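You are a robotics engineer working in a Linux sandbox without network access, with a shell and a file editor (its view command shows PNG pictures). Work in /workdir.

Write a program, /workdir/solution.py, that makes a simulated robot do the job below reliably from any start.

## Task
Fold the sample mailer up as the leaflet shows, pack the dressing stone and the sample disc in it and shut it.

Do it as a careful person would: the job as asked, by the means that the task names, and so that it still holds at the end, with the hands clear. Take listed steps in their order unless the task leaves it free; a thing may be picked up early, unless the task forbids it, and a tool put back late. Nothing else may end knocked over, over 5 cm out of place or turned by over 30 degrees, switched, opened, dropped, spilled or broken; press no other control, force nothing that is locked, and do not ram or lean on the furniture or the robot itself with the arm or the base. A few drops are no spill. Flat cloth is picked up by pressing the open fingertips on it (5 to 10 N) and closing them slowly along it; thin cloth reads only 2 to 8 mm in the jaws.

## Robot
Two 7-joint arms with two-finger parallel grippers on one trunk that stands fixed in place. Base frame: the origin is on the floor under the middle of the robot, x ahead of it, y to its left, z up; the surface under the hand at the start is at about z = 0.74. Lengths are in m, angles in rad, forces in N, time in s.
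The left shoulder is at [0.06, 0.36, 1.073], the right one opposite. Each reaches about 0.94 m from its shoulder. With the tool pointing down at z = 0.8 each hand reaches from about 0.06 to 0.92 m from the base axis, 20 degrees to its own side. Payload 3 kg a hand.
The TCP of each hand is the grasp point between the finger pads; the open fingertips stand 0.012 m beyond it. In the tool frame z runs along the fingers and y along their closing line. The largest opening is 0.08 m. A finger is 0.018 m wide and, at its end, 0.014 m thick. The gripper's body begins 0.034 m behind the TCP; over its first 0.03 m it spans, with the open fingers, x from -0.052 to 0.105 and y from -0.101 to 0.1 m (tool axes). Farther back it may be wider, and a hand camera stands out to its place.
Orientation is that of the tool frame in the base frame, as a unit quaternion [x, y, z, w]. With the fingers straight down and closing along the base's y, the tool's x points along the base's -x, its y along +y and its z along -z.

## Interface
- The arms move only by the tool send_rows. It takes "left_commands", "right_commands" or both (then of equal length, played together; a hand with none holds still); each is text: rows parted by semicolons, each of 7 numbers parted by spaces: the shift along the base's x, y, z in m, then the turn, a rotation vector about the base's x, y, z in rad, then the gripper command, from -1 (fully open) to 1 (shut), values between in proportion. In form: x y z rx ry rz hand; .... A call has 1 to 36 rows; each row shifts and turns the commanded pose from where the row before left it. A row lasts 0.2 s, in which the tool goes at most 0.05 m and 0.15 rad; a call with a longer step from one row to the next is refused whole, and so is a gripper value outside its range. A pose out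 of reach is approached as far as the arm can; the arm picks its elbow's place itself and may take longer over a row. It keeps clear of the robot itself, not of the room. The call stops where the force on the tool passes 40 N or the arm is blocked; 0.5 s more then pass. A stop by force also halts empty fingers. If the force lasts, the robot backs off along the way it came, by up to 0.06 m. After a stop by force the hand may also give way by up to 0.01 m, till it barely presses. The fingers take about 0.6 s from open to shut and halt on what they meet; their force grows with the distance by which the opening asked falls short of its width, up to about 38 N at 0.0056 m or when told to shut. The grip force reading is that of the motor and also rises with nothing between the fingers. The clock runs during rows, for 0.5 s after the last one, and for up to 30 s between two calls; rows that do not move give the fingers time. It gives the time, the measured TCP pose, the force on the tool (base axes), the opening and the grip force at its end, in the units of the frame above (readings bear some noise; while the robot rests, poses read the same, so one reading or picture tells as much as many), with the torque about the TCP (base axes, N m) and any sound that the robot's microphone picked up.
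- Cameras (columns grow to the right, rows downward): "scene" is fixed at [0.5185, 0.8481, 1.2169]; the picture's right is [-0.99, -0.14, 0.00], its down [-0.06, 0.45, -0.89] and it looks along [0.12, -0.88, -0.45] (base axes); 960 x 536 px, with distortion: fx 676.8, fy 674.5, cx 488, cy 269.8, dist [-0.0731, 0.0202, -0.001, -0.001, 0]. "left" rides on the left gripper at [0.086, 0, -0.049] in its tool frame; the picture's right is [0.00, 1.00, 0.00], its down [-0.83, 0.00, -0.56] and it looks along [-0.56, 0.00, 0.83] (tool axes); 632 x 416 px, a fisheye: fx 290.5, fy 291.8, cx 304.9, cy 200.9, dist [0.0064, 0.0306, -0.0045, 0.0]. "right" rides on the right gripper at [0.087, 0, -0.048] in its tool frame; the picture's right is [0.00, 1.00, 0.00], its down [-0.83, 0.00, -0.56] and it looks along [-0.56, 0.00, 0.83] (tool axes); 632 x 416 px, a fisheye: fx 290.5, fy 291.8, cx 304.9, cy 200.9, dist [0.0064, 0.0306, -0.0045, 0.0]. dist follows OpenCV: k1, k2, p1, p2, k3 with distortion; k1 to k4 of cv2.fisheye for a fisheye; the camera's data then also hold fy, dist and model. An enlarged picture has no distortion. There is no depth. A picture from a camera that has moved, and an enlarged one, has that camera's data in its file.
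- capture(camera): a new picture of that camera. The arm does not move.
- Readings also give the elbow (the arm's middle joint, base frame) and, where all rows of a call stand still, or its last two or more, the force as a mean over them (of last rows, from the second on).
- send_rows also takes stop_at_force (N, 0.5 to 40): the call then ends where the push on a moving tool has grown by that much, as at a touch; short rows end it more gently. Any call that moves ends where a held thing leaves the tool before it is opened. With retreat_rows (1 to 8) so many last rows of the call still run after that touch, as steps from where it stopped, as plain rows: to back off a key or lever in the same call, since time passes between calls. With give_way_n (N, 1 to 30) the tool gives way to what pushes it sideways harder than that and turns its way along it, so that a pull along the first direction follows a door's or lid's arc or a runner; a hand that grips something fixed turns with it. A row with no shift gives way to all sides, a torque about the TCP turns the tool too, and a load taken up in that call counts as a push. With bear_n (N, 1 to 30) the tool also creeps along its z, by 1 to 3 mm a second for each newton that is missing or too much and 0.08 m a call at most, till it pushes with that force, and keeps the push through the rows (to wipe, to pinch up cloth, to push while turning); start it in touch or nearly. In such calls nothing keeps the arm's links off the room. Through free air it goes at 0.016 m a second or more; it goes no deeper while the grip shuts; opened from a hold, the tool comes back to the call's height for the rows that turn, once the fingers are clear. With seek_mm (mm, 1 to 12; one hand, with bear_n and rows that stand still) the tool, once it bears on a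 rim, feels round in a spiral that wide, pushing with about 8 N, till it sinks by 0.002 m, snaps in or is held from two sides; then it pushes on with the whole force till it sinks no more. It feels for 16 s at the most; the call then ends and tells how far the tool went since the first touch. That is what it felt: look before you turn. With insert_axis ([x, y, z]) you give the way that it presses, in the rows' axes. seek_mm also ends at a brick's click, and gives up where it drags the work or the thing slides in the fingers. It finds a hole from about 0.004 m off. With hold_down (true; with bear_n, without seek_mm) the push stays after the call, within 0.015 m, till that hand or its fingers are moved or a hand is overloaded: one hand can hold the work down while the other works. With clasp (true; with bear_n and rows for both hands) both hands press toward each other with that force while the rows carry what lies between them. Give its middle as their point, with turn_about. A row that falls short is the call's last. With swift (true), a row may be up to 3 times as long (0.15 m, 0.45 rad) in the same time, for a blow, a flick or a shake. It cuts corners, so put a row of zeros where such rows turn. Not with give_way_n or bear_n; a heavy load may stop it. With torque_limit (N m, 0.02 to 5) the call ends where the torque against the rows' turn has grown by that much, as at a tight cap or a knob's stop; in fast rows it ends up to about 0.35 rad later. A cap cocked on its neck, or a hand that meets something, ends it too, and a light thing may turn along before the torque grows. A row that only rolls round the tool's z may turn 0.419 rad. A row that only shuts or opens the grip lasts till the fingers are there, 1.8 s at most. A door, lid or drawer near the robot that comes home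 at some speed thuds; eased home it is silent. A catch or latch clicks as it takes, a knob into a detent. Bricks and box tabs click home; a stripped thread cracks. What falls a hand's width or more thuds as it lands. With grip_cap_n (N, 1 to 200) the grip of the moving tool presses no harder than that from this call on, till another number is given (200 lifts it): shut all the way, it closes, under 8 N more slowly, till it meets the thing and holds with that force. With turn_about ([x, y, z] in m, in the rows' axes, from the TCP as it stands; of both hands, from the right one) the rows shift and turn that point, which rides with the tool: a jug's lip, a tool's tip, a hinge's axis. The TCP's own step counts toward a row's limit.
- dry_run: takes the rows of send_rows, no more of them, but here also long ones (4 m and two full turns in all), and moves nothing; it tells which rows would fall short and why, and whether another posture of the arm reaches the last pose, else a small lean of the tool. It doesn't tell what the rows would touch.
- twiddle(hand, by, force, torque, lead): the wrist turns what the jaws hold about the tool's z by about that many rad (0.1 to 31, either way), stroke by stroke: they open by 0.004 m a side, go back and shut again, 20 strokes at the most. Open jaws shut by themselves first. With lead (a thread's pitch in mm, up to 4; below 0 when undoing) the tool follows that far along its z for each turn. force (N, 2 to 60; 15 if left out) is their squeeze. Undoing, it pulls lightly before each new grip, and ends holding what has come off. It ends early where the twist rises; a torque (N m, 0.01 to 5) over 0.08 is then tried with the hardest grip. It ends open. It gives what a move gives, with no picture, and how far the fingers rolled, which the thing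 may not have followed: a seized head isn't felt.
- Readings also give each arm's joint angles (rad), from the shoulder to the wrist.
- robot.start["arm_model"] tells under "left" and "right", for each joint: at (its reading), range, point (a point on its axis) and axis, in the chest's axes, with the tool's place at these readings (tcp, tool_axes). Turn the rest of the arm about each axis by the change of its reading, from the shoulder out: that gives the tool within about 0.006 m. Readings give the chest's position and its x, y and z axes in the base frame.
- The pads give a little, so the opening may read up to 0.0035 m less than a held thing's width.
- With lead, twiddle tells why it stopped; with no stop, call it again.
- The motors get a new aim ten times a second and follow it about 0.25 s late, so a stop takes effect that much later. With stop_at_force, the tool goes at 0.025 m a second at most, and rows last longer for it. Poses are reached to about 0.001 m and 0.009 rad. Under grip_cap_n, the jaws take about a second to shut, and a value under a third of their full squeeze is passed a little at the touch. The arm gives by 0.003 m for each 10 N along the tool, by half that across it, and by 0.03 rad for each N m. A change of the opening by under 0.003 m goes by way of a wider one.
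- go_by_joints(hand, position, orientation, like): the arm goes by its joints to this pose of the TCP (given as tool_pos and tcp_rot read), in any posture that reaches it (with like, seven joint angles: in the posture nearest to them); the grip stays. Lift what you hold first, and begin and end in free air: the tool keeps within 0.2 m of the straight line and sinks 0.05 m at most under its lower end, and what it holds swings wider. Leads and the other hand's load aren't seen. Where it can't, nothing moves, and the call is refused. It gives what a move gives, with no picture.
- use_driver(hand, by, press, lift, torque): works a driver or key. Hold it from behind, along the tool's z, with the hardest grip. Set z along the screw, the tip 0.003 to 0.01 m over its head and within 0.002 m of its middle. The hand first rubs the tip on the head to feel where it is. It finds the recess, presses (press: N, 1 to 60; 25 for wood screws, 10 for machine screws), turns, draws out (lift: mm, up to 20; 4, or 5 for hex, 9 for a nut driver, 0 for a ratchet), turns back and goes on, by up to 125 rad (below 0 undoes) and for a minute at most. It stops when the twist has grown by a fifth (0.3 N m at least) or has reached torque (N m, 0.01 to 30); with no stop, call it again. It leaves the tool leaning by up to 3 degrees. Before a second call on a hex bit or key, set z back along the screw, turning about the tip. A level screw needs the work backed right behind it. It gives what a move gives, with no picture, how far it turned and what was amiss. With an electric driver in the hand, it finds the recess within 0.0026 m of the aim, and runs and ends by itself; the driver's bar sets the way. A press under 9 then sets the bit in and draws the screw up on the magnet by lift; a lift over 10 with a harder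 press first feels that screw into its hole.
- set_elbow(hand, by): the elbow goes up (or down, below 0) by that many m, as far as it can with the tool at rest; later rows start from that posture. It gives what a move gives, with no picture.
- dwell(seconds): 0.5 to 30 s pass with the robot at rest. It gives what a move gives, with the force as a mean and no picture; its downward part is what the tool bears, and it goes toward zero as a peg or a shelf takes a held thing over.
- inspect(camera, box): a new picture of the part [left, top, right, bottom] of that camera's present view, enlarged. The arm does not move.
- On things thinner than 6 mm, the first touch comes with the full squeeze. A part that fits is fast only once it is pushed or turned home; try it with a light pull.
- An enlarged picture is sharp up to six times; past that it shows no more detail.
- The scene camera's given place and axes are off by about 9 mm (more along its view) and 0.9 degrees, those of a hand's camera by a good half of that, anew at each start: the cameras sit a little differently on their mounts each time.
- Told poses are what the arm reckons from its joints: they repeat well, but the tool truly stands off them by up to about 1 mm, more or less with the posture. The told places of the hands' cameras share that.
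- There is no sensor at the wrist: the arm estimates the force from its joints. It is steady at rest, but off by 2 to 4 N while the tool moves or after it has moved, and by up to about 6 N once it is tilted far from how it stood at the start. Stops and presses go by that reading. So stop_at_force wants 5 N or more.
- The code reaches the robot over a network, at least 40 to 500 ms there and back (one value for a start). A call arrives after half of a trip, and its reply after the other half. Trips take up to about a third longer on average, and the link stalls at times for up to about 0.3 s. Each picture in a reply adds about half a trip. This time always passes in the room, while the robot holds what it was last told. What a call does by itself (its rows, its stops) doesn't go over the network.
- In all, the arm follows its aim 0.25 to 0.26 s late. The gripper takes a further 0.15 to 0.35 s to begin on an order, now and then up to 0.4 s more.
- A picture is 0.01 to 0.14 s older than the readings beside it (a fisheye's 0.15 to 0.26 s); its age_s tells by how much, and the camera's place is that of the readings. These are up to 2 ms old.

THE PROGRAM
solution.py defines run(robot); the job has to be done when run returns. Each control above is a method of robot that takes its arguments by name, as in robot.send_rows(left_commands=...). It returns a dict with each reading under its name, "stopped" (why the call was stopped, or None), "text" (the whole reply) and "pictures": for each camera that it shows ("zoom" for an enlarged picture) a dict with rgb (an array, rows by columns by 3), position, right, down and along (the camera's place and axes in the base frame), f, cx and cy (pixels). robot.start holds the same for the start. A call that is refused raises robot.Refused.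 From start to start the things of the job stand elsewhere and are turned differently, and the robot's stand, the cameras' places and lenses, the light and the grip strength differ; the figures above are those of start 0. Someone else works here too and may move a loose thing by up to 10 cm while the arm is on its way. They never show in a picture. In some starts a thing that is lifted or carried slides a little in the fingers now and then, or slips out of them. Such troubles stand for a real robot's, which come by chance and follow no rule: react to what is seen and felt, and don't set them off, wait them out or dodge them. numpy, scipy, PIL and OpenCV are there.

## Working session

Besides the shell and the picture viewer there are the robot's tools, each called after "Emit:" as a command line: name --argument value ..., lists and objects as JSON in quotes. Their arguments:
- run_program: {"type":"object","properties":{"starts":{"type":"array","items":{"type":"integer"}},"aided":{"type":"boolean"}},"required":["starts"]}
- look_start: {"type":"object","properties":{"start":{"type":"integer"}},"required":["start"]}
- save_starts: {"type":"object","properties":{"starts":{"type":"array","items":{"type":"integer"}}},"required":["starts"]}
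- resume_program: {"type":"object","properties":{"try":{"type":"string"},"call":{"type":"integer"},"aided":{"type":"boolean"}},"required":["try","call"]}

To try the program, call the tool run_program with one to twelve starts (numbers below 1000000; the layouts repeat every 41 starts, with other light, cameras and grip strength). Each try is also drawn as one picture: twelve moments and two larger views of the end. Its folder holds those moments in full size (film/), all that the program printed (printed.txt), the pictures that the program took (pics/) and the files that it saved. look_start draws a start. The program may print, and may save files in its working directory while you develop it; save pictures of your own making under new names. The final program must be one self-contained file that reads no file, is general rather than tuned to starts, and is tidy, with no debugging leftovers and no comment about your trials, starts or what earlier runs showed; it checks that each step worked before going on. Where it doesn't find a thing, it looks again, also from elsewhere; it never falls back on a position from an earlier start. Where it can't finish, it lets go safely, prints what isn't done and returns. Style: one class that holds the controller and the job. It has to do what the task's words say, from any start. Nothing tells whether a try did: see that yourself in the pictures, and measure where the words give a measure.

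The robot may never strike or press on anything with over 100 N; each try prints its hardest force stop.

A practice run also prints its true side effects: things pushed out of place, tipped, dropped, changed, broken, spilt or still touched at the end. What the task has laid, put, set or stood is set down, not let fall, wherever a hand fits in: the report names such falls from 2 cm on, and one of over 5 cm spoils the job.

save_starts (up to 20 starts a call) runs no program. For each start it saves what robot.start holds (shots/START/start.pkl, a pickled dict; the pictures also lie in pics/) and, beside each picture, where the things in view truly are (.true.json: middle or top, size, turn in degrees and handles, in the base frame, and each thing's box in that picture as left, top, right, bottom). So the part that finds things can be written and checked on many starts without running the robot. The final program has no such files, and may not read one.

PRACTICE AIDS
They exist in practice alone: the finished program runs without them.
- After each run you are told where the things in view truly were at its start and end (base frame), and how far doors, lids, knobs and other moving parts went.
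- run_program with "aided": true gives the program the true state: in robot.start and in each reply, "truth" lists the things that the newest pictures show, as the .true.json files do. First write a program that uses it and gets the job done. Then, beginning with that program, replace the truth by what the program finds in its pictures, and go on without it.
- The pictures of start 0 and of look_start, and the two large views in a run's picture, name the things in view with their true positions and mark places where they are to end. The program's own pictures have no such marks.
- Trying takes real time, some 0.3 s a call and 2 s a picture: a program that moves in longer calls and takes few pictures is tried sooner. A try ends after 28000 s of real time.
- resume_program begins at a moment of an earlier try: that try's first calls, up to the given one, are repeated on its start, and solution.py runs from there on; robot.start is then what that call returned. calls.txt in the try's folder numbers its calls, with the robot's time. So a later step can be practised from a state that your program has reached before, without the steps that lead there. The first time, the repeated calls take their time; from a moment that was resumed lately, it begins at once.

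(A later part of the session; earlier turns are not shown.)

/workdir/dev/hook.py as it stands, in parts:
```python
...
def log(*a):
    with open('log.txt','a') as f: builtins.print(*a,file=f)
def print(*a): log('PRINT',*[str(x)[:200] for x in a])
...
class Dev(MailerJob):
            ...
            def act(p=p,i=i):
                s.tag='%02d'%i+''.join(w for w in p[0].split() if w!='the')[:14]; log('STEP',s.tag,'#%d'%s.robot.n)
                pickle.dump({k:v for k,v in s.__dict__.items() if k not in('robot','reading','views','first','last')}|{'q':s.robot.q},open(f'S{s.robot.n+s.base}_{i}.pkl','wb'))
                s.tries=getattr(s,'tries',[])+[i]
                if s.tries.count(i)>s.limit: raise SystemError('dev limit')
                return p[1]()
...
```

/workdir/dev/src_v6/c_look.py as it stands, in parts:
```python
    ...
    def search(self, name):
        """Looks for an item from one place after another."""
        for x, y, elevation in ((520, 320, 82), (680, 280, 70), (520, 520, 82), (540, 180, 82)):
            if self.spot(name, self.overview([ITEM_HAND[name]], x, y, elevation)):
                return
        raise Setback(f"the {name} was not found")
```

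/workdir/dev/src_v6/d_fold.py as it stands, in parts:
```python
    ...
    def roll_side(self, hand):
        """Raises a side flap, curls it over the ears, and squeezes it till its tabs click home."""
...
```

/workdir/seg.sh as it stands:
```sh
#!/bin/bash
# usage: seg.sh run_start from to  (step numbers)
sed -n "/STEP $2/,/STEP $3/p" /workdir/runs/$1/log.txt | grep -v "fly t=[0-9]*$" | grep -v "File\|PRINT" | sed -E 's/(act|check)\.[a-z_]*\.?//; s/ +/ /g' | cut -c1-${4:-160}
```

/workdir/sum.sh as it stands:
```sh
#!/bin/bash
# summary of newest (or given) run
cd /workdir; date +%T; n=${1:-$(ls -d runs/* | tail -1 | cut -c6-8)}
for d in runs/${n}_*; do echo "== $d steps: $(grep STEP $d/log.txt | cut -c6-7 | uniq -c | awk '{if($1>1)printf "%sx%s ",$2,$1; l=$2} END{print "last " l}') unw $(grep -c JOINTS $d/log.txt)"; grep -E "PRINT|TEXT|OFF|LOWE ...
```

```bash
cd /workdir; ./sum.sh; ./seg.sh 068_start187 10 11 210 | head -64
```

```text
01:43:40
== runs/068_start140 steps: last 18 unw 2
#115 act.drag.pinch_front t=268 TEXT ['the left wrist leant on something, up to 5 N']
#116 act.drag.pinch_front.pinch.grip t=270 front=90 TEXT ['the left wrist leant on something, up to 10 N']
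PRINT The mailer is folded, packed and shut.
== runs/068_start177 steps: last 18 unw 2
PRINT The mailer is folded, packed and shut.
== runs/068_start183 steps: 13x2 last 18 unw 1
#213 act.roll_side t=478 Li=102 Lt=78 TEXT ['stopped in row 5 (right hand): the force on the tool passed its limit at 40 N 
#279 act.pack t=595 TEXT ['stopped in row 10 (right hand): the held thing left the tool; the commanded pose is now the measured one']
PRINT The mailer is folded, packed and shut.
== runs/068_start187 steps: 10x5 last 10 unw 3
#275 act.roll_side t=568 Lfe=96 Lo=71 Lt=41 Li=51 Lbe=87 TEXT ['stopped in row 8 (left hand): the force on the tool passed its limit at 40 N 
SystemError: dev limit
STEP 10rollleftsideov #188
#189 hold_for.bear_down t=426 d=[-0.1 0.1] 0.1 |r e=[0.3 1.7 6.4] F=[-2 -1 16] rw=2.8
#190 bear_down t=427 d=[-0.1 0.2] 0.1 |r e=[0.3 1.9 8. ] F=[ 0 -3 21] rw=2.8
#192 raise_side.reach_in t=433 d=[-0.2 0.3] 0.1 |r e=[0.2 2.1 8. ] F=[ 1 -1 22] rw=2.8
#193 raise_side t=436 front=78 back=86 d=[ 0.5 -1.5] 0.2 tilt6 rw=2.8
#194 raise_side t=436 d=[ 0.4 -1.2] 0.3 tilt6 rw=2.8
#195 raise_side.feel t=438 d=[ 2.8 -1.1] 0.1 tilt6 rw=2.8
#196 raise_side t=440 front=90 Lo=2 Lt=2 Li=2 d=[ 2.9 -0.6] 0.1 |r e=[2.9 1.1 7. ] F=[ 8 -4 21] rw=2.8
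#197 raise_side.bear_down t=441 d=[ 2.9 -0.6] 0.1 |l e=[-1.5 0.7 0.1] F=[-6 3 0] |r e=[2.9 1. 8. ] F=[ 8 -4 24] rw=2.8
#198 raise_side t=446 Lo=85 Lt=12 Li=5 d=[ 2.6 -0.5] 0.1 |r e=[2.6 1.4 7.9] F=[ 7 -5 27] rw=2.8
#199 t=449 Lo=91 Lt=67 Li=11 d=[ 2.3 -0.5] 0.1 |r e=[2.4 1.5 7.9] F=[ 6 -4 23] rw=2.8
#200 t=451 Lt=92 d=[ 2.3 -0.5] 0.1 |r e=[2.3 1.5 7.9] F=[ 5 -2 22] rw=2.8
#201 t=453 Lt=98 Li=51 Lbe=93 d=[ 2. -0.5] 0.1 |r e=[2.1 1.5 7.9] F=[ 6 -2 23] rw=2.8
#202 bear_down t=454 d=[ 0.5 -0.1] 0.4 |r e=[0.6 1.5 3.7] F=[2 0 7] rw=2.8
#203 grip t=456 Lfe=90 Lt=69 Li=111 Lbe=90 d=[ 0.9 -0.1] -0.1 |l e=[-1.1 0.8 1.8] F=[-6 1 7] lw=9.0 |r e=[0.9 1.2 3.6] F=[ 2 -1 9] rw=2.8
#204 grip t=458 Lt=71 Li=103 d=[-0.3 -0.1] -0.1 |r e=[-0.4 1.3 3.5] F=[ 0 -1 8] rw=2.8
#205 t=460 d=[-0.1 -0.1] -0.1 |l e=[-0.4 1.5 4.6] F=[-4 -2 14] |r e=[-0.4 1.2 3.5] F=[ 1 0 10] rw=2.8
#206 grip t=461 Li=106 d=[-0.1 -0.1] -0.1 |l e=[-0.9 1.6 4.5] F=[-4 -2 16] lw=11.8 |r e=[-0.3 1.2 3.5] F=[1 0 9] rw=2.8
#207 grip t=463 d=[-1.1 -0.1] -0.1 |r e=[-0.9 1. 3.2] F=[-1 0 9] rw=2.8 OFF left [421. 88.9 27. 180.1 0. 0. 12.6] [ 1.6 1.6 5.3 -0.2 -0.5 0. ] [-0.003, 0.471, 0.511, 2.475, -0.771, 0.328, 1.201]
#208 t=464 Li=104 d=[-0.9 -0.1] -0.1 |l e=[-0.8 1.7 6.5] F=[-5 1 21] |r e=[-0.8 0.8 3.1] F=[-2 0 7] rw=2.8
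#209 grip t=466 d=[-0.7 -0.1] -0.1 |l e=[-1.3 1.7 6.5] F=[-7 -1 18] lw=12.4 |r e=[-0.7 0.8 3.1] F=[-1 0 9] rw=2.8
#210 grip t=467 Li=107 d=[ 0.5 -0.1] -0.1 |r e=[0.3 0.9 3.3] F=[ 1 -2 7] rw=2.8 OFF left [421. 88.9 25. 180.1 0. 0. 12.6] [ 1.9 0.9 6.8 -0.1 -0.5 0.1] [0.002, 0.473, 0.508, 2.473, -0.77, 0.326, 1.201]
#211 t=468 d=[ 0.5 -0.1] -0.1 |l e=[0.3 1.7 7.5] F=[-6 0 24] |r e=[0.3 0.9 3.3] F=[2 0 7] rw=2.8
#212 grip t=469 d=[ 0.5 -0.1] -0.1 |l e=[-1. 1.7 7.7] F=[-7 0 24] lw=10.9 rw=2.8
#213 grip t=471 Lt=69 Li=109 d=[ 0.8 -0.1] -0.1 |r e=[0.8 0.9 3.3] F=[ 2 -3 6] rw=2.8 OFF left [421. 88.9 24. 180.1 0. 0. 12.6] [ 1.5 1.5 8.1 -0.1 -0.6 0.2] [0.003, 0.469, 0.504, 2.477, -0.77, 0.321, 1.201]
#214 t=472 d=[ 0.8 -0.1] -0.1 |r e=[0.7 0.9 3.3] F=[ 2 -3 6] rw=2.8 OFF left [421. 88.9 24. 180.1 0. 0. 12.6] [ 1.6 1.5 8.2 -0.1 -0.6 0.2] [0.003, 0.469, 0.504, 2.477, -0.77, 0.321, 1.201]
#215 grip t=473 d=[ 0.7 -0.1] -0.1 lw=9.0 |r e=[0.6 0.9 3.3] F=[ 2 -2 7] rw=2.8 OFF left [421. 88.9 24. 180.1 0. 0. 0. ] [ 1.7 1.6 8. -0.1 -0.6 0.2] [0.003, 0.469, 0.504, 2.477, -0.77, 0.323, 1.201]
#216 grip t=474 d=[-0.1 -0.2] -0.1 lw=9.3 |r e=[-0.2 1. 3.3] F=[-1 -1 8] rw=2.8 OFF left [421. 88.9 24. 180.1 0. 0. 12.6] [ 1.8 2.3 8.1 -0.2 -0.6 0.3] [0.0, 0.469, 0.506, 2.478, -0.766, 0.321, 1.196]
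#217 t=475 Li=108 d=[-0.1 -0.1] -0.1 |l e=[-0.1 2.1 8.7] F=[-8 -2 26] |r e=[-0.2 0.8 3.3] F=[ 0 -1 6] rw=2.8
#218 grip t=476 d=[-0.1 -0.1] -0.1 |l e=[-1.2 1.9 8.7] F=[-10 -2 27] lw=10.9 rw=2.8
#219 grip t=478 d=[ 0.8 -0.1] -0.1 |r e=[0.7 0.9 3.2] F=[ 0 -1 7] rw=2.8 OFF left [421. 88.9 23. 180.1 0. 0. 12.6] [ 1.7 1.2 9. -0.2 -0.5 0.1] [0.007, 0.469, 0.503, 2.475, -0.763, 0.326, 1.196]
#220 t=479 d=[ 0.8 -0.1] -0.1 |r e=[0.7 0.9 3.2] F=[ 0 -1 7] rw=2.8 OFF left [421. 88.9 23. 180.1 0. 0. 12.6] [ 1.7 1.2 9. -0.2 -0.5 0.1] [0.007, 0.469, 0.503, 2.475, -0.763, 0.325, 1.196]
#221 t=480 Li=106 d=[ 0.9 -0.1] -0.1 |r e=[0.7 0.9 3.2] F=[ 0 -1 8] rw=2.8
#222 grip t=482 d=[ 0.9 -0.1] -0.1 |r e=[0.7 0.9 3.2] F=[ 1 -1 8] rw=2.8
#223 t=483 d=[ 0.8 -0.2] -0.1 |r e=[0.6 1. 3.2] F=[2 0 8] rw=2.8
LOOK15 10rollleftsideov 0.007 #229 [448.5 -0.6 -89.9] d=[-1.1 0.3] 0.1 lid=2/1 Lo=89/90 Lt=70/70 Li=102/105
STEP 10rollleftsideov #229
#230 hold_for.bear_down t=492 d=[-1.1 0.2] 0.1 |r e=[0.5 1. 6.5] F=[ 1 -2 19] rw=2.8
#231 bear_down t=493 d=[-1.1 0.2] 0.1 |r e=[0.5 1.1 8. ] F=[ 1 -3 24] rw=2.8
#232 reach_in.fly t=498 Lo=52 Lt=52 Li=64
#233 reach_in t=499 Lo=49 Lt=135 Li=-27 Lbe=92 d=[-0.9 0.4] -0.0 |l e=[-6.6 0.6 7.3] F=[-16 -5 24] |r e=[0.6 1.1 7.9] F=[ 1 -3 23] rw=2.8
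#234 t=502 Lfe=172 back=76 Lo=63 Lt=139 Li=-13 Lbe=157 d=[1.9 1.2] -0.4 |l e=[-0.9 2. 4.8] F=[-8 3 15] lw=37.2 |r e=[2.9 1.2 7.7] F=[ 4 -3 23] rw=2.8
#235 t=504 Lfe=163 back=72 Lo=13 Lt=136 Li=31 Lbe=108 d=[1.7 1.1] -0.3 |r e=[2.9 1.5 7.7] F=[ 6 -3 23] rw=2.8
#236 bear_down t=506 d=[1. 1.2] -0.3 |r e=[2. 1.2 3.6] F=[4 1 7] rw=2.8
#237 grip t=507 Lfe=151 Lo=18 Lt=133 Li=35 Lbe=115 d=[0.7 1.1] -0.2 |r e=[1.8 0.9 3.6] F=[4 0 6] rw=2.8
#238 grip t=508 Lfe=156 Lo=14 Li=36 Lbe=110 d=[0.4 1.2] -0.2 |r e=[1.7 0.9 3.6] F=[ 4 -1 8] rw=2.8
#239 t=510 Lt=135 Li=39 d=[0.3 1. ] -0.2 |r e=[1.6 0.9 3.6] F=[ 3 -1 8] rw=2.8
#240 grip t=511 Lfe=151 Lbe=112 d=[0.4 1. ] -0.2 |r e=[1.6 0.9 3.6] F=[ 3 -1 6] rw=2.8
#241 grip t=512 Lfe=157 Lo=12 Li=40 Lbe=108 d=[0.4 0.7] -0.1 |r e=[1.5 0.8 3.5] F=[2 0 6] rw=2.8
#242 t=513 d=[0.3 0.7] -0.1 |r e=[1.5 0.8 3.6] F=[ 3 -1 9] rw=2.8
#243 grip t=514 Lfe=151 d=[0.3 0.7] -0.1 |r e=[1.5 1. 3.6] F=[ 3 -1 9] rw=2.8
#244 grip t=515 Lfe=157 d=[0.3 0.7] -0.1 |r e=[1.5 1.1 3.6] F=[2 0 8] rw=2.8
#245 t=516 Lo=11 d=[0.3 0.7] -0.1 |r e=[1.4 1.1 3.6] F=[ 2 -1 8] rw=2.8
#246 grip t=517 Lfe=151 Lo=13 Lbe=110 d=[0.2 0.7] -0.1 |r e=[1.4 1.1 3.6] F=[ 2 -3 9] rw=2.8
#247 grip t=518 Lfe=158 Li=43 Lbe=108 d=[0.1 0.7] -0.0 |r e=[1.3 1. 3.6] F=[ 2 -3 8] rw=2.8
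#248 t=519 d=[0. 0.7] -0.0 |r e=[1.3 1. 3.6] F=[ 2 -1 9] rw=2.8
#249 grip t=520 Lfe=150 Lbe=110 d=[-0.1 0.7] -0.0 |r e=[1.3 1. 3.6] F=[ 2 -1 9] rw=2.8
#250 grip t=521 Lfe=158 Lbe=108 d=[-0.2 0.6] 0.0 |r e=[1.2 1. 3.6] F=[ 1 -1 10] rw=2.8
#251 t=522 Lo=11 d=[-0.2 0.6] 0.0 |r e=[1.2 1. 3.6] F=[ 1 0 10] rw=2.8
#252 grip t=523 Lfe=156 Lo=13 d=[-0.3 0.6] 0.0 |r e=[1.2 1. 3.6] F=[1 1 9] rw=2.8
#253 grip t=525 Lo=11 Lbe=106 d=[-0.3 0.6] -0.0 |r e=[1.1 1. 3.6] F=[1 0 9] rw=2.8
#254 t=525 d=[-0.3 0.6] -0.0 |r e=[1.1 0.9 3.6] F=[ 1 -1 9] rw=2.8
#255 t=527 Lo=18 Lbe=112 d=[-0.4 0.6] -0.0 |r e=[1.1 1. 3.6] F=[1 0 9] rw=2.8
#256 grip t=528 Lfe=158 d=[-0.4 0.6] -0.0 |r e=[1. 1. 3.6] F=[3 0 9] rw=2.8
```

```bash
cd /workdir && cat > dev/latch.py <<'E'
import glob,re,sys
for d in sorted(sum([glob.glob(f'runs/{r}_*') for r in sys.argv[1:]],[])):
    t=open(d+'/log.txt').read(); o=[]
    for blk in t.split('STEP ')[1:]:
        if blk[:2] not in('10','11'): continue
        h='l' if blk[:2]=='10' else 'r'; L=[l for l in blk.split('\n') if re.match(r'#\d+ act.roll_side(\.grip)? ',l)]
        s=''; prev=False
        for l in L:
            g='.grip' in l
            if g and not prev:
                w=re.search(h+r'w=([\d.]+)',l); s+=' '+(w[1] if w else '-')
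            prev=g; s+='*'*l.count('click')+('!' if 'stopped' in l else '')
        o.append(h+s.rstrip(' -'))
    print(d[5:].replace('start',''),' | '.join(o))
E
python3 dev/latch.py 063 064 068 | cut -c1-150; grep -B3 -A3 "leant" runs/068_start140/log.txt | sed -E 's/ +/ /g' | cut -c1-170; grep -l "leant" runs/05[6-9]*/log.txt runs/06*/log.txt; grep -E "^#?11[45] " runs/068_start140/joints.txt | cut -c1-200; ls runs/068_start140/pics | grep png | sed -n 18,28p | tr '\n' ' '
```

```text
063_31 l 9.0 9.0** | r 9.0 9.0**
063_47 l 16.1 10.2** | r 17.2 9.1**
063_57 l 14.9 9.2** | r 13.2 10.6**
063_61 l 9.1 12.0 12.5 12.7 9.1 13.1 | l 8.9 12.0 9.9** | r 9.1 9.3**
063_63 l 8.9 8.9! 9.5 9.0** | r 9.0**
063_66 l 9.2** | r 9.2 9.4**
063_67 l 9.0 9.1** | r 9.1 9.1**
063_68 l 8.9 9.1** | r | r 8.9 8.9 9.1**
063_69 l 9.0 9.0 9.2** | r 9.0**
063_70 
063_74 l 9.1** | r 9.1 9.1**
063_75 l 9.0** | r 9.0 9.0**
064_68 l 8.9 8.9 9.1** | r 9.1**
064_70 l 9.0! 9.0 9.0** | r 9.0**
064_77 l 9.0 9.0** | r 9.0 9.0 9.0**
064_78 l 9.0 9.0** | r 9.0 9.0 9.0**
064_80 l 8.9 8.9 8.9 9.2 9.2** | r 8.9 8.9 9.2**
064_81 l 9.1** | r 9.1 9.2**
068_140 l 9.0 9.0** | r 9.0 10.2**
068_177 l 8.8 9.0** | r 9.0**
068_183 l 8.9!** | r 9.2**
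068_187 l 9.0 11.8 12.4 10.9 9.0 10.9 | l | l! | l 2.8 2.8 2.8 2.8 2.8 2.8 | l
STEP 06turnmailertofa #112
#113 act.drag.rest.fly t=263
#114 act.drag.pinch_front.fly t=266
#115 act.drag.pinch_front t=268 d=[-0.9 -0.4] -0.2 TEXT ['the left wrist leant on something, up to 5 N']
#116 act.drag.pinch_front.pinch.grip t=270 front=90 d=[-0.5 -0.3] -0.1 lw=2.9 TEXT ['the left wrist leant on something, up to 10 N']
#117 act.drag t=274 back=87 d=[-39.6 -5.1] -93.1 lw=2.9
#118 act.drag.release t=275 d=[-0.9 0.3] 0.1 lw=2.9
#119 act.drag.release.let_go.grip t=277 front=87 d=[-1. 0.] 0.1
runs/068_start140/log.txt
#114 act.drag.pinch_front.fly l [435 -49  88 183   0   0  50] [ 0.4  0.5  0.4  2.2 -0.4  0.6  1.1]
#115 act.drag.pinch_front l [440 -49  53 183   0   0  50] [ 0.4  0.6  0.4  2.2 -0.4  0.5  1.2]
054_right.png 076_right.png 080_right.png 096_left.png 097_right.png 118_left.png 119_right.png 139_left.png 140_right.png 152_left.png 153_right.png 
```

```bash
cd /workdir && ls src dev | head -80 && wc -l src/*
```

```text
dev:
arm.py
d_fold_old1.py
e1.py
e2.py
e3.py
e4.py
e5.py
e6.py
e7.py
ends.py
fake.py
hook.py
hook_v1.py
items_eval.py
latch.py
layouts.pkl
lib.py
model.py
off.py
opt2.py
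opt3.py
opt4.py
opt_ear.py
packed.py
rect.py
solution_066.py
src_v1
src_v2
src_v3
src_v4
src_v5
src_v6
sub.py
survey.py
top.py
vis.py

src:
a_head.py
a_sight.py
b_motion.py
c_look.py
d_fold.py
e_items.py
f_shut.py
g_run.py
  173 src/a_head.py
  228 src/a_sight.py
  234 src/b_motion.py
   87 src/c_look.py
  325 src/d_fold.py
  109 src/e_items.py
  113 src/f_shut.py
   66 src/g_run.py
 1335 total
```

```bash
cd /workdir && cat src/d_fold.py
```

```text
    # ------------------------------------------------------------------ holding and shifting the mailer

    def press_on(self, hand, place, pose, sag, slant=(0, 0, 0)):
        """Holds the mailer down with the fingertips."""
        if self.holds.get(hand) != place:
            self.release(*HANDS)
            self.rest(OTHER[hand])
            self.land({hand: pose}, slant=slant)
            self.holds[hand] = place
        self.bear_down(hand, sag)

    def press_flap(self, hand):
        """Holds the near side flap down. Coming at a slant from the lid's side, it also levels a tipped floor."""
        lean = np.interp(self.mailer["x"], (480, 600), (5, 15))
        self.press_on(hand, "flap", self.against((190, 0, -1.5), Z, (0, lean, 0), 0), 9,
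                      0.8 * turn(Z, self.mailer["yaw"]) @ Y)
        if self.mailer["floor"] > 5:
            self.mailer["floor"] = 0
            self.look()

    def pinch_front(self, hand, lean):
        """Takes the end of the front wall between the fingers, with the hand leaning out over the side."""
        self.side = OUTWARD[hand]
        out = 25 * cos(self.mailer["front"])
        self.fly({hand: self.at((-62, -54 - out, 88), (180, -lean, 0), 50, (0, 0, 0))})
        self.move({hand: self.at((-57, -54 - out, 53), (180, -lean, 0), 50, (0, 0, 0))}, step=7)
        self.pinch(hand)
        self.holds[hand] = "front"
        x, y, _ = self.in_base((0, -out, 0))
        self.mailer.update(x=x, y=y, front=90)

    def hold_for(self, worker):
        """Frees a hand for work on its side of the box, while the other holds the box down by the front wall."""
        holder = OTHER[worker]
        self.side = OUTWARD[holder]
        if self.holds.get(holder) != "front":
            self.pinch_front(holder, 42)
            self.bear_down(holder)
            self.release(worker)
        else:
            self.bear_down(holder)

    def drag(self, hand, place, yaw):
        """Slides the mailer by its front wall to a new place and heading."""
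        self.release(*HANDS)
        self.rest(OTHER[hand])
        self.pinch_front(hand, 0)
        start, origin, path = self.aim[hand], self.in_base((0, 0, 0)), []
        swing, shift = wrap(yaw - self.mailer["yaw"]), vec(*place, 0) - origin
        for part in steps(0, 1, 1 / max(abs(swing) / 5, np.linalg.norm(shift) / 15, 1)):
            tcp = origin + part * shift + turn(Z, part * swing) @ (start[:3] - origin)
            lean = turn(Z, part * swing) @ (*start[4:6], 0)
            path.append(vec(*(tcp + 3 * Z), start[3] + part * swing, *lean[:2], 0))
        self.move({hand: path + [raised(path[-1], -3)]})
        self.mailer.update(x=place[0], y=place[1], yaw=yaw)
        self.release(hand)

    def plan_slide(self):
        """The stages of the flat blank on its way to the bench, and the inner corner that each hand pushes in."""
        plans, origin = [], self.in_base((0, 0, 0))[:2]
        for goal, s, far, order in itertools.product((0, 180), (1, -1), ((139.3, 55), (79.5, 216)), (1, -1)):
            swing, shift = wrap(goal - self.mailer["yaw"]), self.bench["flat"] - origin
            parts = steps(0, 1, 8 / (8 + np.linalg.norm(shift) + 3.5 * abs(swing)))
            way = [(*(origin + part * shift), self.mailer["yaw"] + part * swing) for part in parts]
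            corners = dict(zip(HANDS[::order], ((s * 139.3, -55, s, -1), (-s * far[0], far[1], -s, 1))))
            tips = {hand: np.array([in_corner(corners[hand], stage, 0, 0)[:2] for stage in way]) for hand in HANDS}
            stretch = max(np.linalg.norm(tips[hand] - SHOULDER[hand][:2], axis=1).max() for hand in HANDS)
            apart = (tips["left"] - tips["right"])[:, 1].min()
            room = min(self.room_at(tip) for hand in HANDS for tip in tips[hand])
            plans.append((min(790 - stretch, (apart - 120) / 2, 2 * room - 40, 50) - abs(swing) / 10, way, corners))
        return max(plans, key=lambda plan: plan[0])[1:]

    def room_at(self, place):
        return self.room[tuple(np.clip(np.int32((place[:2] - MAP[0, 0, :2]) / CELL), 0, np.int32(self.room.shape) - 1))]

    def lay_across(self):
        """Slides the flat blank between two fingertips till its lid points to the left or right."""
        def tips(stages, slack, heights):
            return {hand: [in_corner(corners[hand], stage, slack, heights[hand]) for stage in stages] for hand in HANDS}

        way, corners = self.plan_slide()
        self.fly({hand: in_corner(corners[hand], way[0], 6, 68.5) for hand in HANDS})
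        views = self.pictures(HANDS)
        if misfit(views, self.mailer) > 0.05:
            raise Setback("the blank is no longer where it was seen")
        self.land({hand: in_corner(corners[hand], way[0], 6, -1.5) for hand in HANDS}, 40)
        skim = {hand: max(self.measured(hand)[2] - TIP, -0.5) + 1.3 for hand in HANDS}
        self.move(tips(way[:1] * 2, 6, skim), step=3)
        self.move(tips(way[:1] + way, 1.5, skim))
        self.move(tips(way[-1:], 6, skim))
        self.mailer.update(zip(("x", "y", "yaw"), way[-1]))

    def lies_across(self):
        return np.abs(self.in_mailer(self.bench["flat"])).max() < 14 and abs(wrap(self.mailer["yaw"], 0, 180)) < 7

    # ------------------------------------------------------------------ the front and back walls

    def facing(self, wall):
        """The hand on this wall's side of a blank that lies across, and the other hand."""
        self.side = -1 if cos(self.mailer["yaw"]) > 0 else 1
        return HANDS[::self.side if wall == "front" else -self.side]

    def catch_edge(self, hand, tip, length):
        """Presses a fingertip against the edge of the flat blank. Tells how far out and how high it then aims."""
        def push():
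            return self.give(hand) @ (tip(1, 0) - tip(0, 0))[:3]

        self.land({hand: tip(length + 7, -1.5)})
        table, wanted = self.give(hand)[2] - 1.5, min(4.1 + 0.6 * self.retries, 5.5)
        self.move({hand: tip(length + 7, table + 0.9)}, step=1.2)
        for out in steps(length + 2.5, length - 9.5, 1.5):
            self.move({hand: tip(out, table + 0.9)}, step=2)
            if push() > 0.6:
                break
        out += 1.7 * push()
        radius = out - 1.35 * wanted
        self.move({hand: [tip(out + 0.8, table + 0.9), tip(out + 0.8, table - 1), tip(radius, table - 1)]}, step=1.2)
        if push() < wanted - 0.35:
            radius -= 1.5 * (wanted - push())
            self.move({hand: tip(radius, table - 1)}, step=1.2)
        return radius, table

    def tip_floor(self, worker, holder, hold):
        """Swings the floor up by the front wall's edge, against the back wall that is held down."""
        def tip(out, z):
            lean = np.interp(np.arctan2(z, out) / RAD, (14, 45, 82), (1, -22, -28))
            return self.at((30, 54 - out, z), (180, 0, lean), OPEN, (0, OPEN / 2 + PAD, TIP))

        length, start = 168.4, self.mailer["back"] + 0.36 * self.mailer["front"] - 4
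        if start < 1:
            start, (radius, table) = 0, self.catch_edge(worker, tip, length)
        else:
            radius, table = length - 6, 0
            self.reach_in(worker, tip(length + 10, radius * sin(start)))
        arc = [a for a in (0.5, 1, 2, 3.5, 5, 7.5, 10, *steps(12, 20, 2.5), *steps(22, 82, 3)) if a > start]
        self.move({worker: [tip(radius * cos(a), table + radius * sin(a)) for a in (start, *arc)],
                   holder: [hold(a) for a in (start, *arc)]}, step=10)
        self.wait(4)
        self.move({worker: [tip(*np.interp(a, (35, 50), (length + 15, radius)) * vec(cos(a), sin(a)))
                            for a in steps(80, 35, 5)]})
        self.mailer["back"] = 39

    def crease_walls(self):
        """Tips the floor up so that the front wall stands free, then takes that wall and turns it upright."""
        def hold(floor):
            lean, relief = blend([(14, 3, 0), (30, 9, 0.5), (50, 18, 3.5), (82, 34, 5)], floor)
            return self.at((30, 79, sunk + relief), (90, 0, lean), 0, (8, 0, TIP))

        def astride(floor, wall, width=0):
            point = vec(30, 54 - 108 * cos(floor) - 44 * cos(wall), 1.5 + 108 * sin(floor) + 44 * sin(wall))
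            return self.at(point, (0, 0, wall - 90), width, (0, 0, 0))

        worker, holder = self.facing("front")
        sunk = 1.5
        self.press_on(holder, "back", hold(0), 7.5)
        sunk += (self.aim[holder] - hold(0))[2]
        if self.mailer["back"] < 32:
            self.tip_floor(worker, holder, hold)
        else:
            self.move({holder: [hold(a) for a in steps(14, 70, 4)]})
        self.mailer["floor"] = self.mailer["back"]
        self.look(TIPPED)
        floor, wall = self.mailer["floor"], self.mailer["floor"] + self.mailer["front"]
        if floor < 31:
            raise Setback("the floor did not stay up")
        self.reach_in(worker, astride(floor, wall, OPEN), back=45)
        self.pinch(worker)
        self.release(holder)
        self.rest(holder)
        self.move({worker: [astride(floor * (1 - part), wall + (90 - wall) * part) for part in steps(0, 1, 0.05)]})
        self.move({worker: [astride(0, a) for a in steps(90, 66, 6)]})
        self.let_go(worker)

    def raise_front(self):
        """Presses the front wall well past upright, so that it stays up."""
        def push(angle):
            radius, lean = blend([(90, 51, 1.5), (150, 50, -4)], angle)
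            return self.at((45, -53 - radius * cos(angle) - 1.5 * sin(angle), 2.5 + radius * sin(angle)),
                           (180, -15, lean), OPEN, (5, OPEN / 2 + PAD, TIP))

        worker, holder = self.facing("front")
        self.press_flap(holder)
        self.reach_in(worker, push(30) + np.r_[turn(Z, self.mailer["yaw"]) @ (0, -16, 0), 0, 0, 0, 0], back=40)
        self.move({worker: [push(a) for a in (*steps(30, 125, 8), *steps(129, 154, 2.5))]})
        self.wait(10)
        self.move({worker: [push(a) for a in steps(145, 72, 8)]})
        self.mailer.update({"left front ear": -13, "right front ear": -13})
        self.release(holder)

    def raise_back(self):
        """Swings the lid up and presses the back wall well past upright, so that it stays up."""
        def push(angle):
            radius, lean = blend([(30, 203, 60), (88, 195, 48), (122, 62, 35), (150, 57, 20)], angle)
            point = (18, 54 + radius * cos(angle) + 1.5 * sin(angle), 1.5 + radius * sin(angle) - 1.5 * cos(angle))
            return self.at(point, (90, 0, lean), 0, (-8.5, 0, TIP))

        worker, holder = self.facing("back")
        start = min(self.mailer["back"], 85) - 8
        self.press_flap(holder)
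        self.reach_in(worker, push(start), back=45)
        self.move({worker: [push(a) for a in (*steps(start, 88, 5), *steps(91, 122, 3), *steps(126, 152.5, 2))]})
        self.wait(12)
        self.move({worker: [push(a) for a in steps(145, 72, 4)]})
        self.move({worker: self.shifted(worker, back=60)}, step=20)
        self.mailer.update({"back": 87, "left back ear": -13, "right back ear": -13})
        self.release(holder)

    # ------------------------------------------------------------------ the ears and the sides

    def fold_ear(self, hand, wall):
        """Sweeps an ear inward, far past square, so that it stays about square."""
        sweep = {"back": [(-24, 45, 40, 372, 37, -3), (-8, 43, 37, 354, 39, -2), (15, 41, 30, 330, 40, -2),
                          (40, 41, 30, 315, 35, -2), (65, 40, 30, 300, 35, -5), (95, 39, 30, 285, 33, -10),
                          (125, 38, 30, 275, 33, -8), (160, 37, 30, 270, 33, -8)],
                 "front": [(-35, 42, 30, 265, 40, -8), (-15, 39, 30, 265, 40, -8), (160, 37, 30, 272, 35, 12)]}[wall]

        def push(angle):
            out, up, *tool = blend(sweep, angle)
            ear = f"right {wall} ear"
            angles = {"front": 90, "back": np.interp(angle, (0, 90, 160), (84, 83, 66)), ear: angle}
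            return self.behind(ear, (90 + out, (54 + up) * (1 if wall == "back" else -1)), angles, tool)

        start = max(self.mailer[f"{hand} {wall} ear"] - 30, sweep[0][0], -30)
        self.reach_in(hand, push(start), None if wall == "back" else 110)
        self.move({hand: [push(a) for a in (*steps(start, 90, 9), *steps(100, 140, 8), *steps(144, 158, 4))]})
        self.wait(5)
        self.move({hand: [push(a) for a in steps(150, 72, 12)]})
        self.move({hand: self.shifted(hand, (0, 0, 20), back=45)}, step=25)
        self.mailer[f"{hand} {wall} ear"] = 93

    def fold_ears(self, hand):
        if self.mailer["back"] < 79 and self.mailer[hand + " back ear"] < 76:
            self.stand_back(hand)
        self.hold_for(hand)
        for wall in ("back", "front"):
            if self.mailer[f"{hand} {wall} ear"] < 76:
                self.fold_ear(hand, wall)

    def stand_back(self, hand):
        """Pushes a wing of the lid forward, which brings the back wall upright."""
        def push(angle, u=115):
            return self.at((u, 54 + 115 * cos(angle), 115 * sin(angle)), (0, 48, 0), 0)

        self.hold_for(hand)
        start = max(self.mailer["back"] - 26, 25)
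        self.fly({hand: push(start, 170)})
        self.move({hand: push(start)}, step=25)
        self.move({hand: [push(a) for a in (*steps(start, 84, 4.5), *steps(80, 68, 4))] + [push(68, 175)]})

    def raise_side(self, hand, tip):
        """Lifts the box to get a finger against the end of a side flap, and swings the flap upright."""
        holder = OTHER[hand]
        held, pivot = raised(self.aim[holder], self.give(holder)[2] - 1.5), self.in_base((0, -54, 0))
        lifts = []
        for height in (0, 1.5, 3, 5, 8, 11, 14, 17, 19):
            swing = turn(turn(Z, self.mailer["yaw"]) @ X, min(height / 3, 6))
            place = pivot + swing @ (held[:3] - pivot) + height * Z
            lifts.append(vec(*place, *tool_angles(swing @ tool_axes(*held[3:6])), 0))
        self.reach_in(hand, tip(145, 4), back=25)
        self.move({holder: lifts})
        self.move({hand: tip(134, 3)})
        edge = self.feel(hand, [tip(out, 3) for out in (126, 123, 120, 117)]) - 2.3
        self.move({hand: tip(123 + edge, 3), holder: lifts[::-1]})
        self.bear_down(holder, 8)
        path = []
        for angle in (*steps(7, 30, 3), *steps(35, 68, 6), *steps(72, 89, 4)):
            radius, lean = blend([(6, 123.7 + edge, 0), (14, 124 + edge, 5), (30, 125 + edge, 20),
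                                  (68, 125 + edge, 20), (89, 109, 20)], angle)
            path.append(tip(radius * cos(angle), 2 + radius * sin(angle), lean, 12))
        self.move({hand: path})

    def roll_side(self, hand):
        """Raises a side flap, curls it over the ears, and squeezes it till its tabs click home."""
        width = 58

        def tip(out, z, lean=0.0, depth=0.0):
            return self.at((93.3 + out, -28, z), (270, lean, 0), width, (0, width / 2 + PAD, TIP - depth))

        def astride(z, lean=0.0, opening=width):
            return self.at((88, -28, z), (270, lean, 0), opening)

        def hug(angle, lean, opening):
            point = (95 + 48 * cos(angle), -28, 48 * sin(angle))
            return self.at(point, (270, lean, 0), opening, (0, -opening / 2, TIP))

        if self.mailer["back"] < 81:
            self.stand_back(hand)
        self.hold_for(hand)
        self.bear_down(OTHER[hand], 8)
        outer, clicks = self.mailer[hand + " outer"], self.clicks
        if self.mailer[hand + " top"] + self.mailer[hand + " inner"] > 60:
            self.reach_in(hand, hug(outer - 14, 35, 70))
            self.move({hand: [hug(a, 35, 70) for a in steps(outer - 14, 88, 5)] + [hug(88, 30, 36), hug(88, 0, 36)]})
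        else:
            if outer < 10:
                self.raise_side(hand, tip)
            else:
                self.reach_in(hand, tip(140, 112 * sin(outer) - 10, 20))
                self.move({hand: [tip(109 * cos(a), 109 * sin(a), 20, 12) for a in steps(outer, 89, 4)]}, step=10)
            self.move({hand: [tip(*np.interp(a, (90, 165), (36, 47)) * vec(cos(a), sin(a)) + (0, 62.5), 18)
                              for a in (*steps(88, 125, 6), *steps(132, 165, 8))]})
            self.move({hand: astride(52, 10)}, step=4)
        self.move({hand: [astride(38), astride(20)]}, step=4)
        self.bear_down(OTHER[hand], 3.5)
        for height in (15, 13, 12, 12, 11, 11):
            with self.stops_allowed_near({hand: astride(20)}, 11):
                self.grip(hand, 0)
                self.grip(hand, 12.6)
                self.move({hand: astride(height, 0, 12.6)}, step=1.2)
            if self.clicks > clicks + 1:
                break
        if self.clicks > clicks:
            self.latched.add(hand)
            self.mailer.update({hand + " outer": 90, hand + " top": 81, hand + " inner": 98})
        with self.stops_allowed_near({hand: astride(20)}, 11):
            self.move({hand: astride(20, 0, 12.6)}, step=3)
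        self.grip(hand, 26)
        self.move({hand: self.shifted(hand, back=60)}, step=25)

    def side_latched(self, hand):
        """Whether the tabs were heard to click home. If not, it measures how far the side has sprung back."""
        curls = [(a, 0, 0) for a in range(0, 60, 5)] + [(a, 52, 63) for a in range(30, 75, 5)] + [(88, 70, 102)]
        states = [dict(zip((hand + " outer", hand + " top", hand + " inner"), curl)) for curl in curls]
        self.look(*[] if hand in self.latched else [states])
        return hand in self.latched
```

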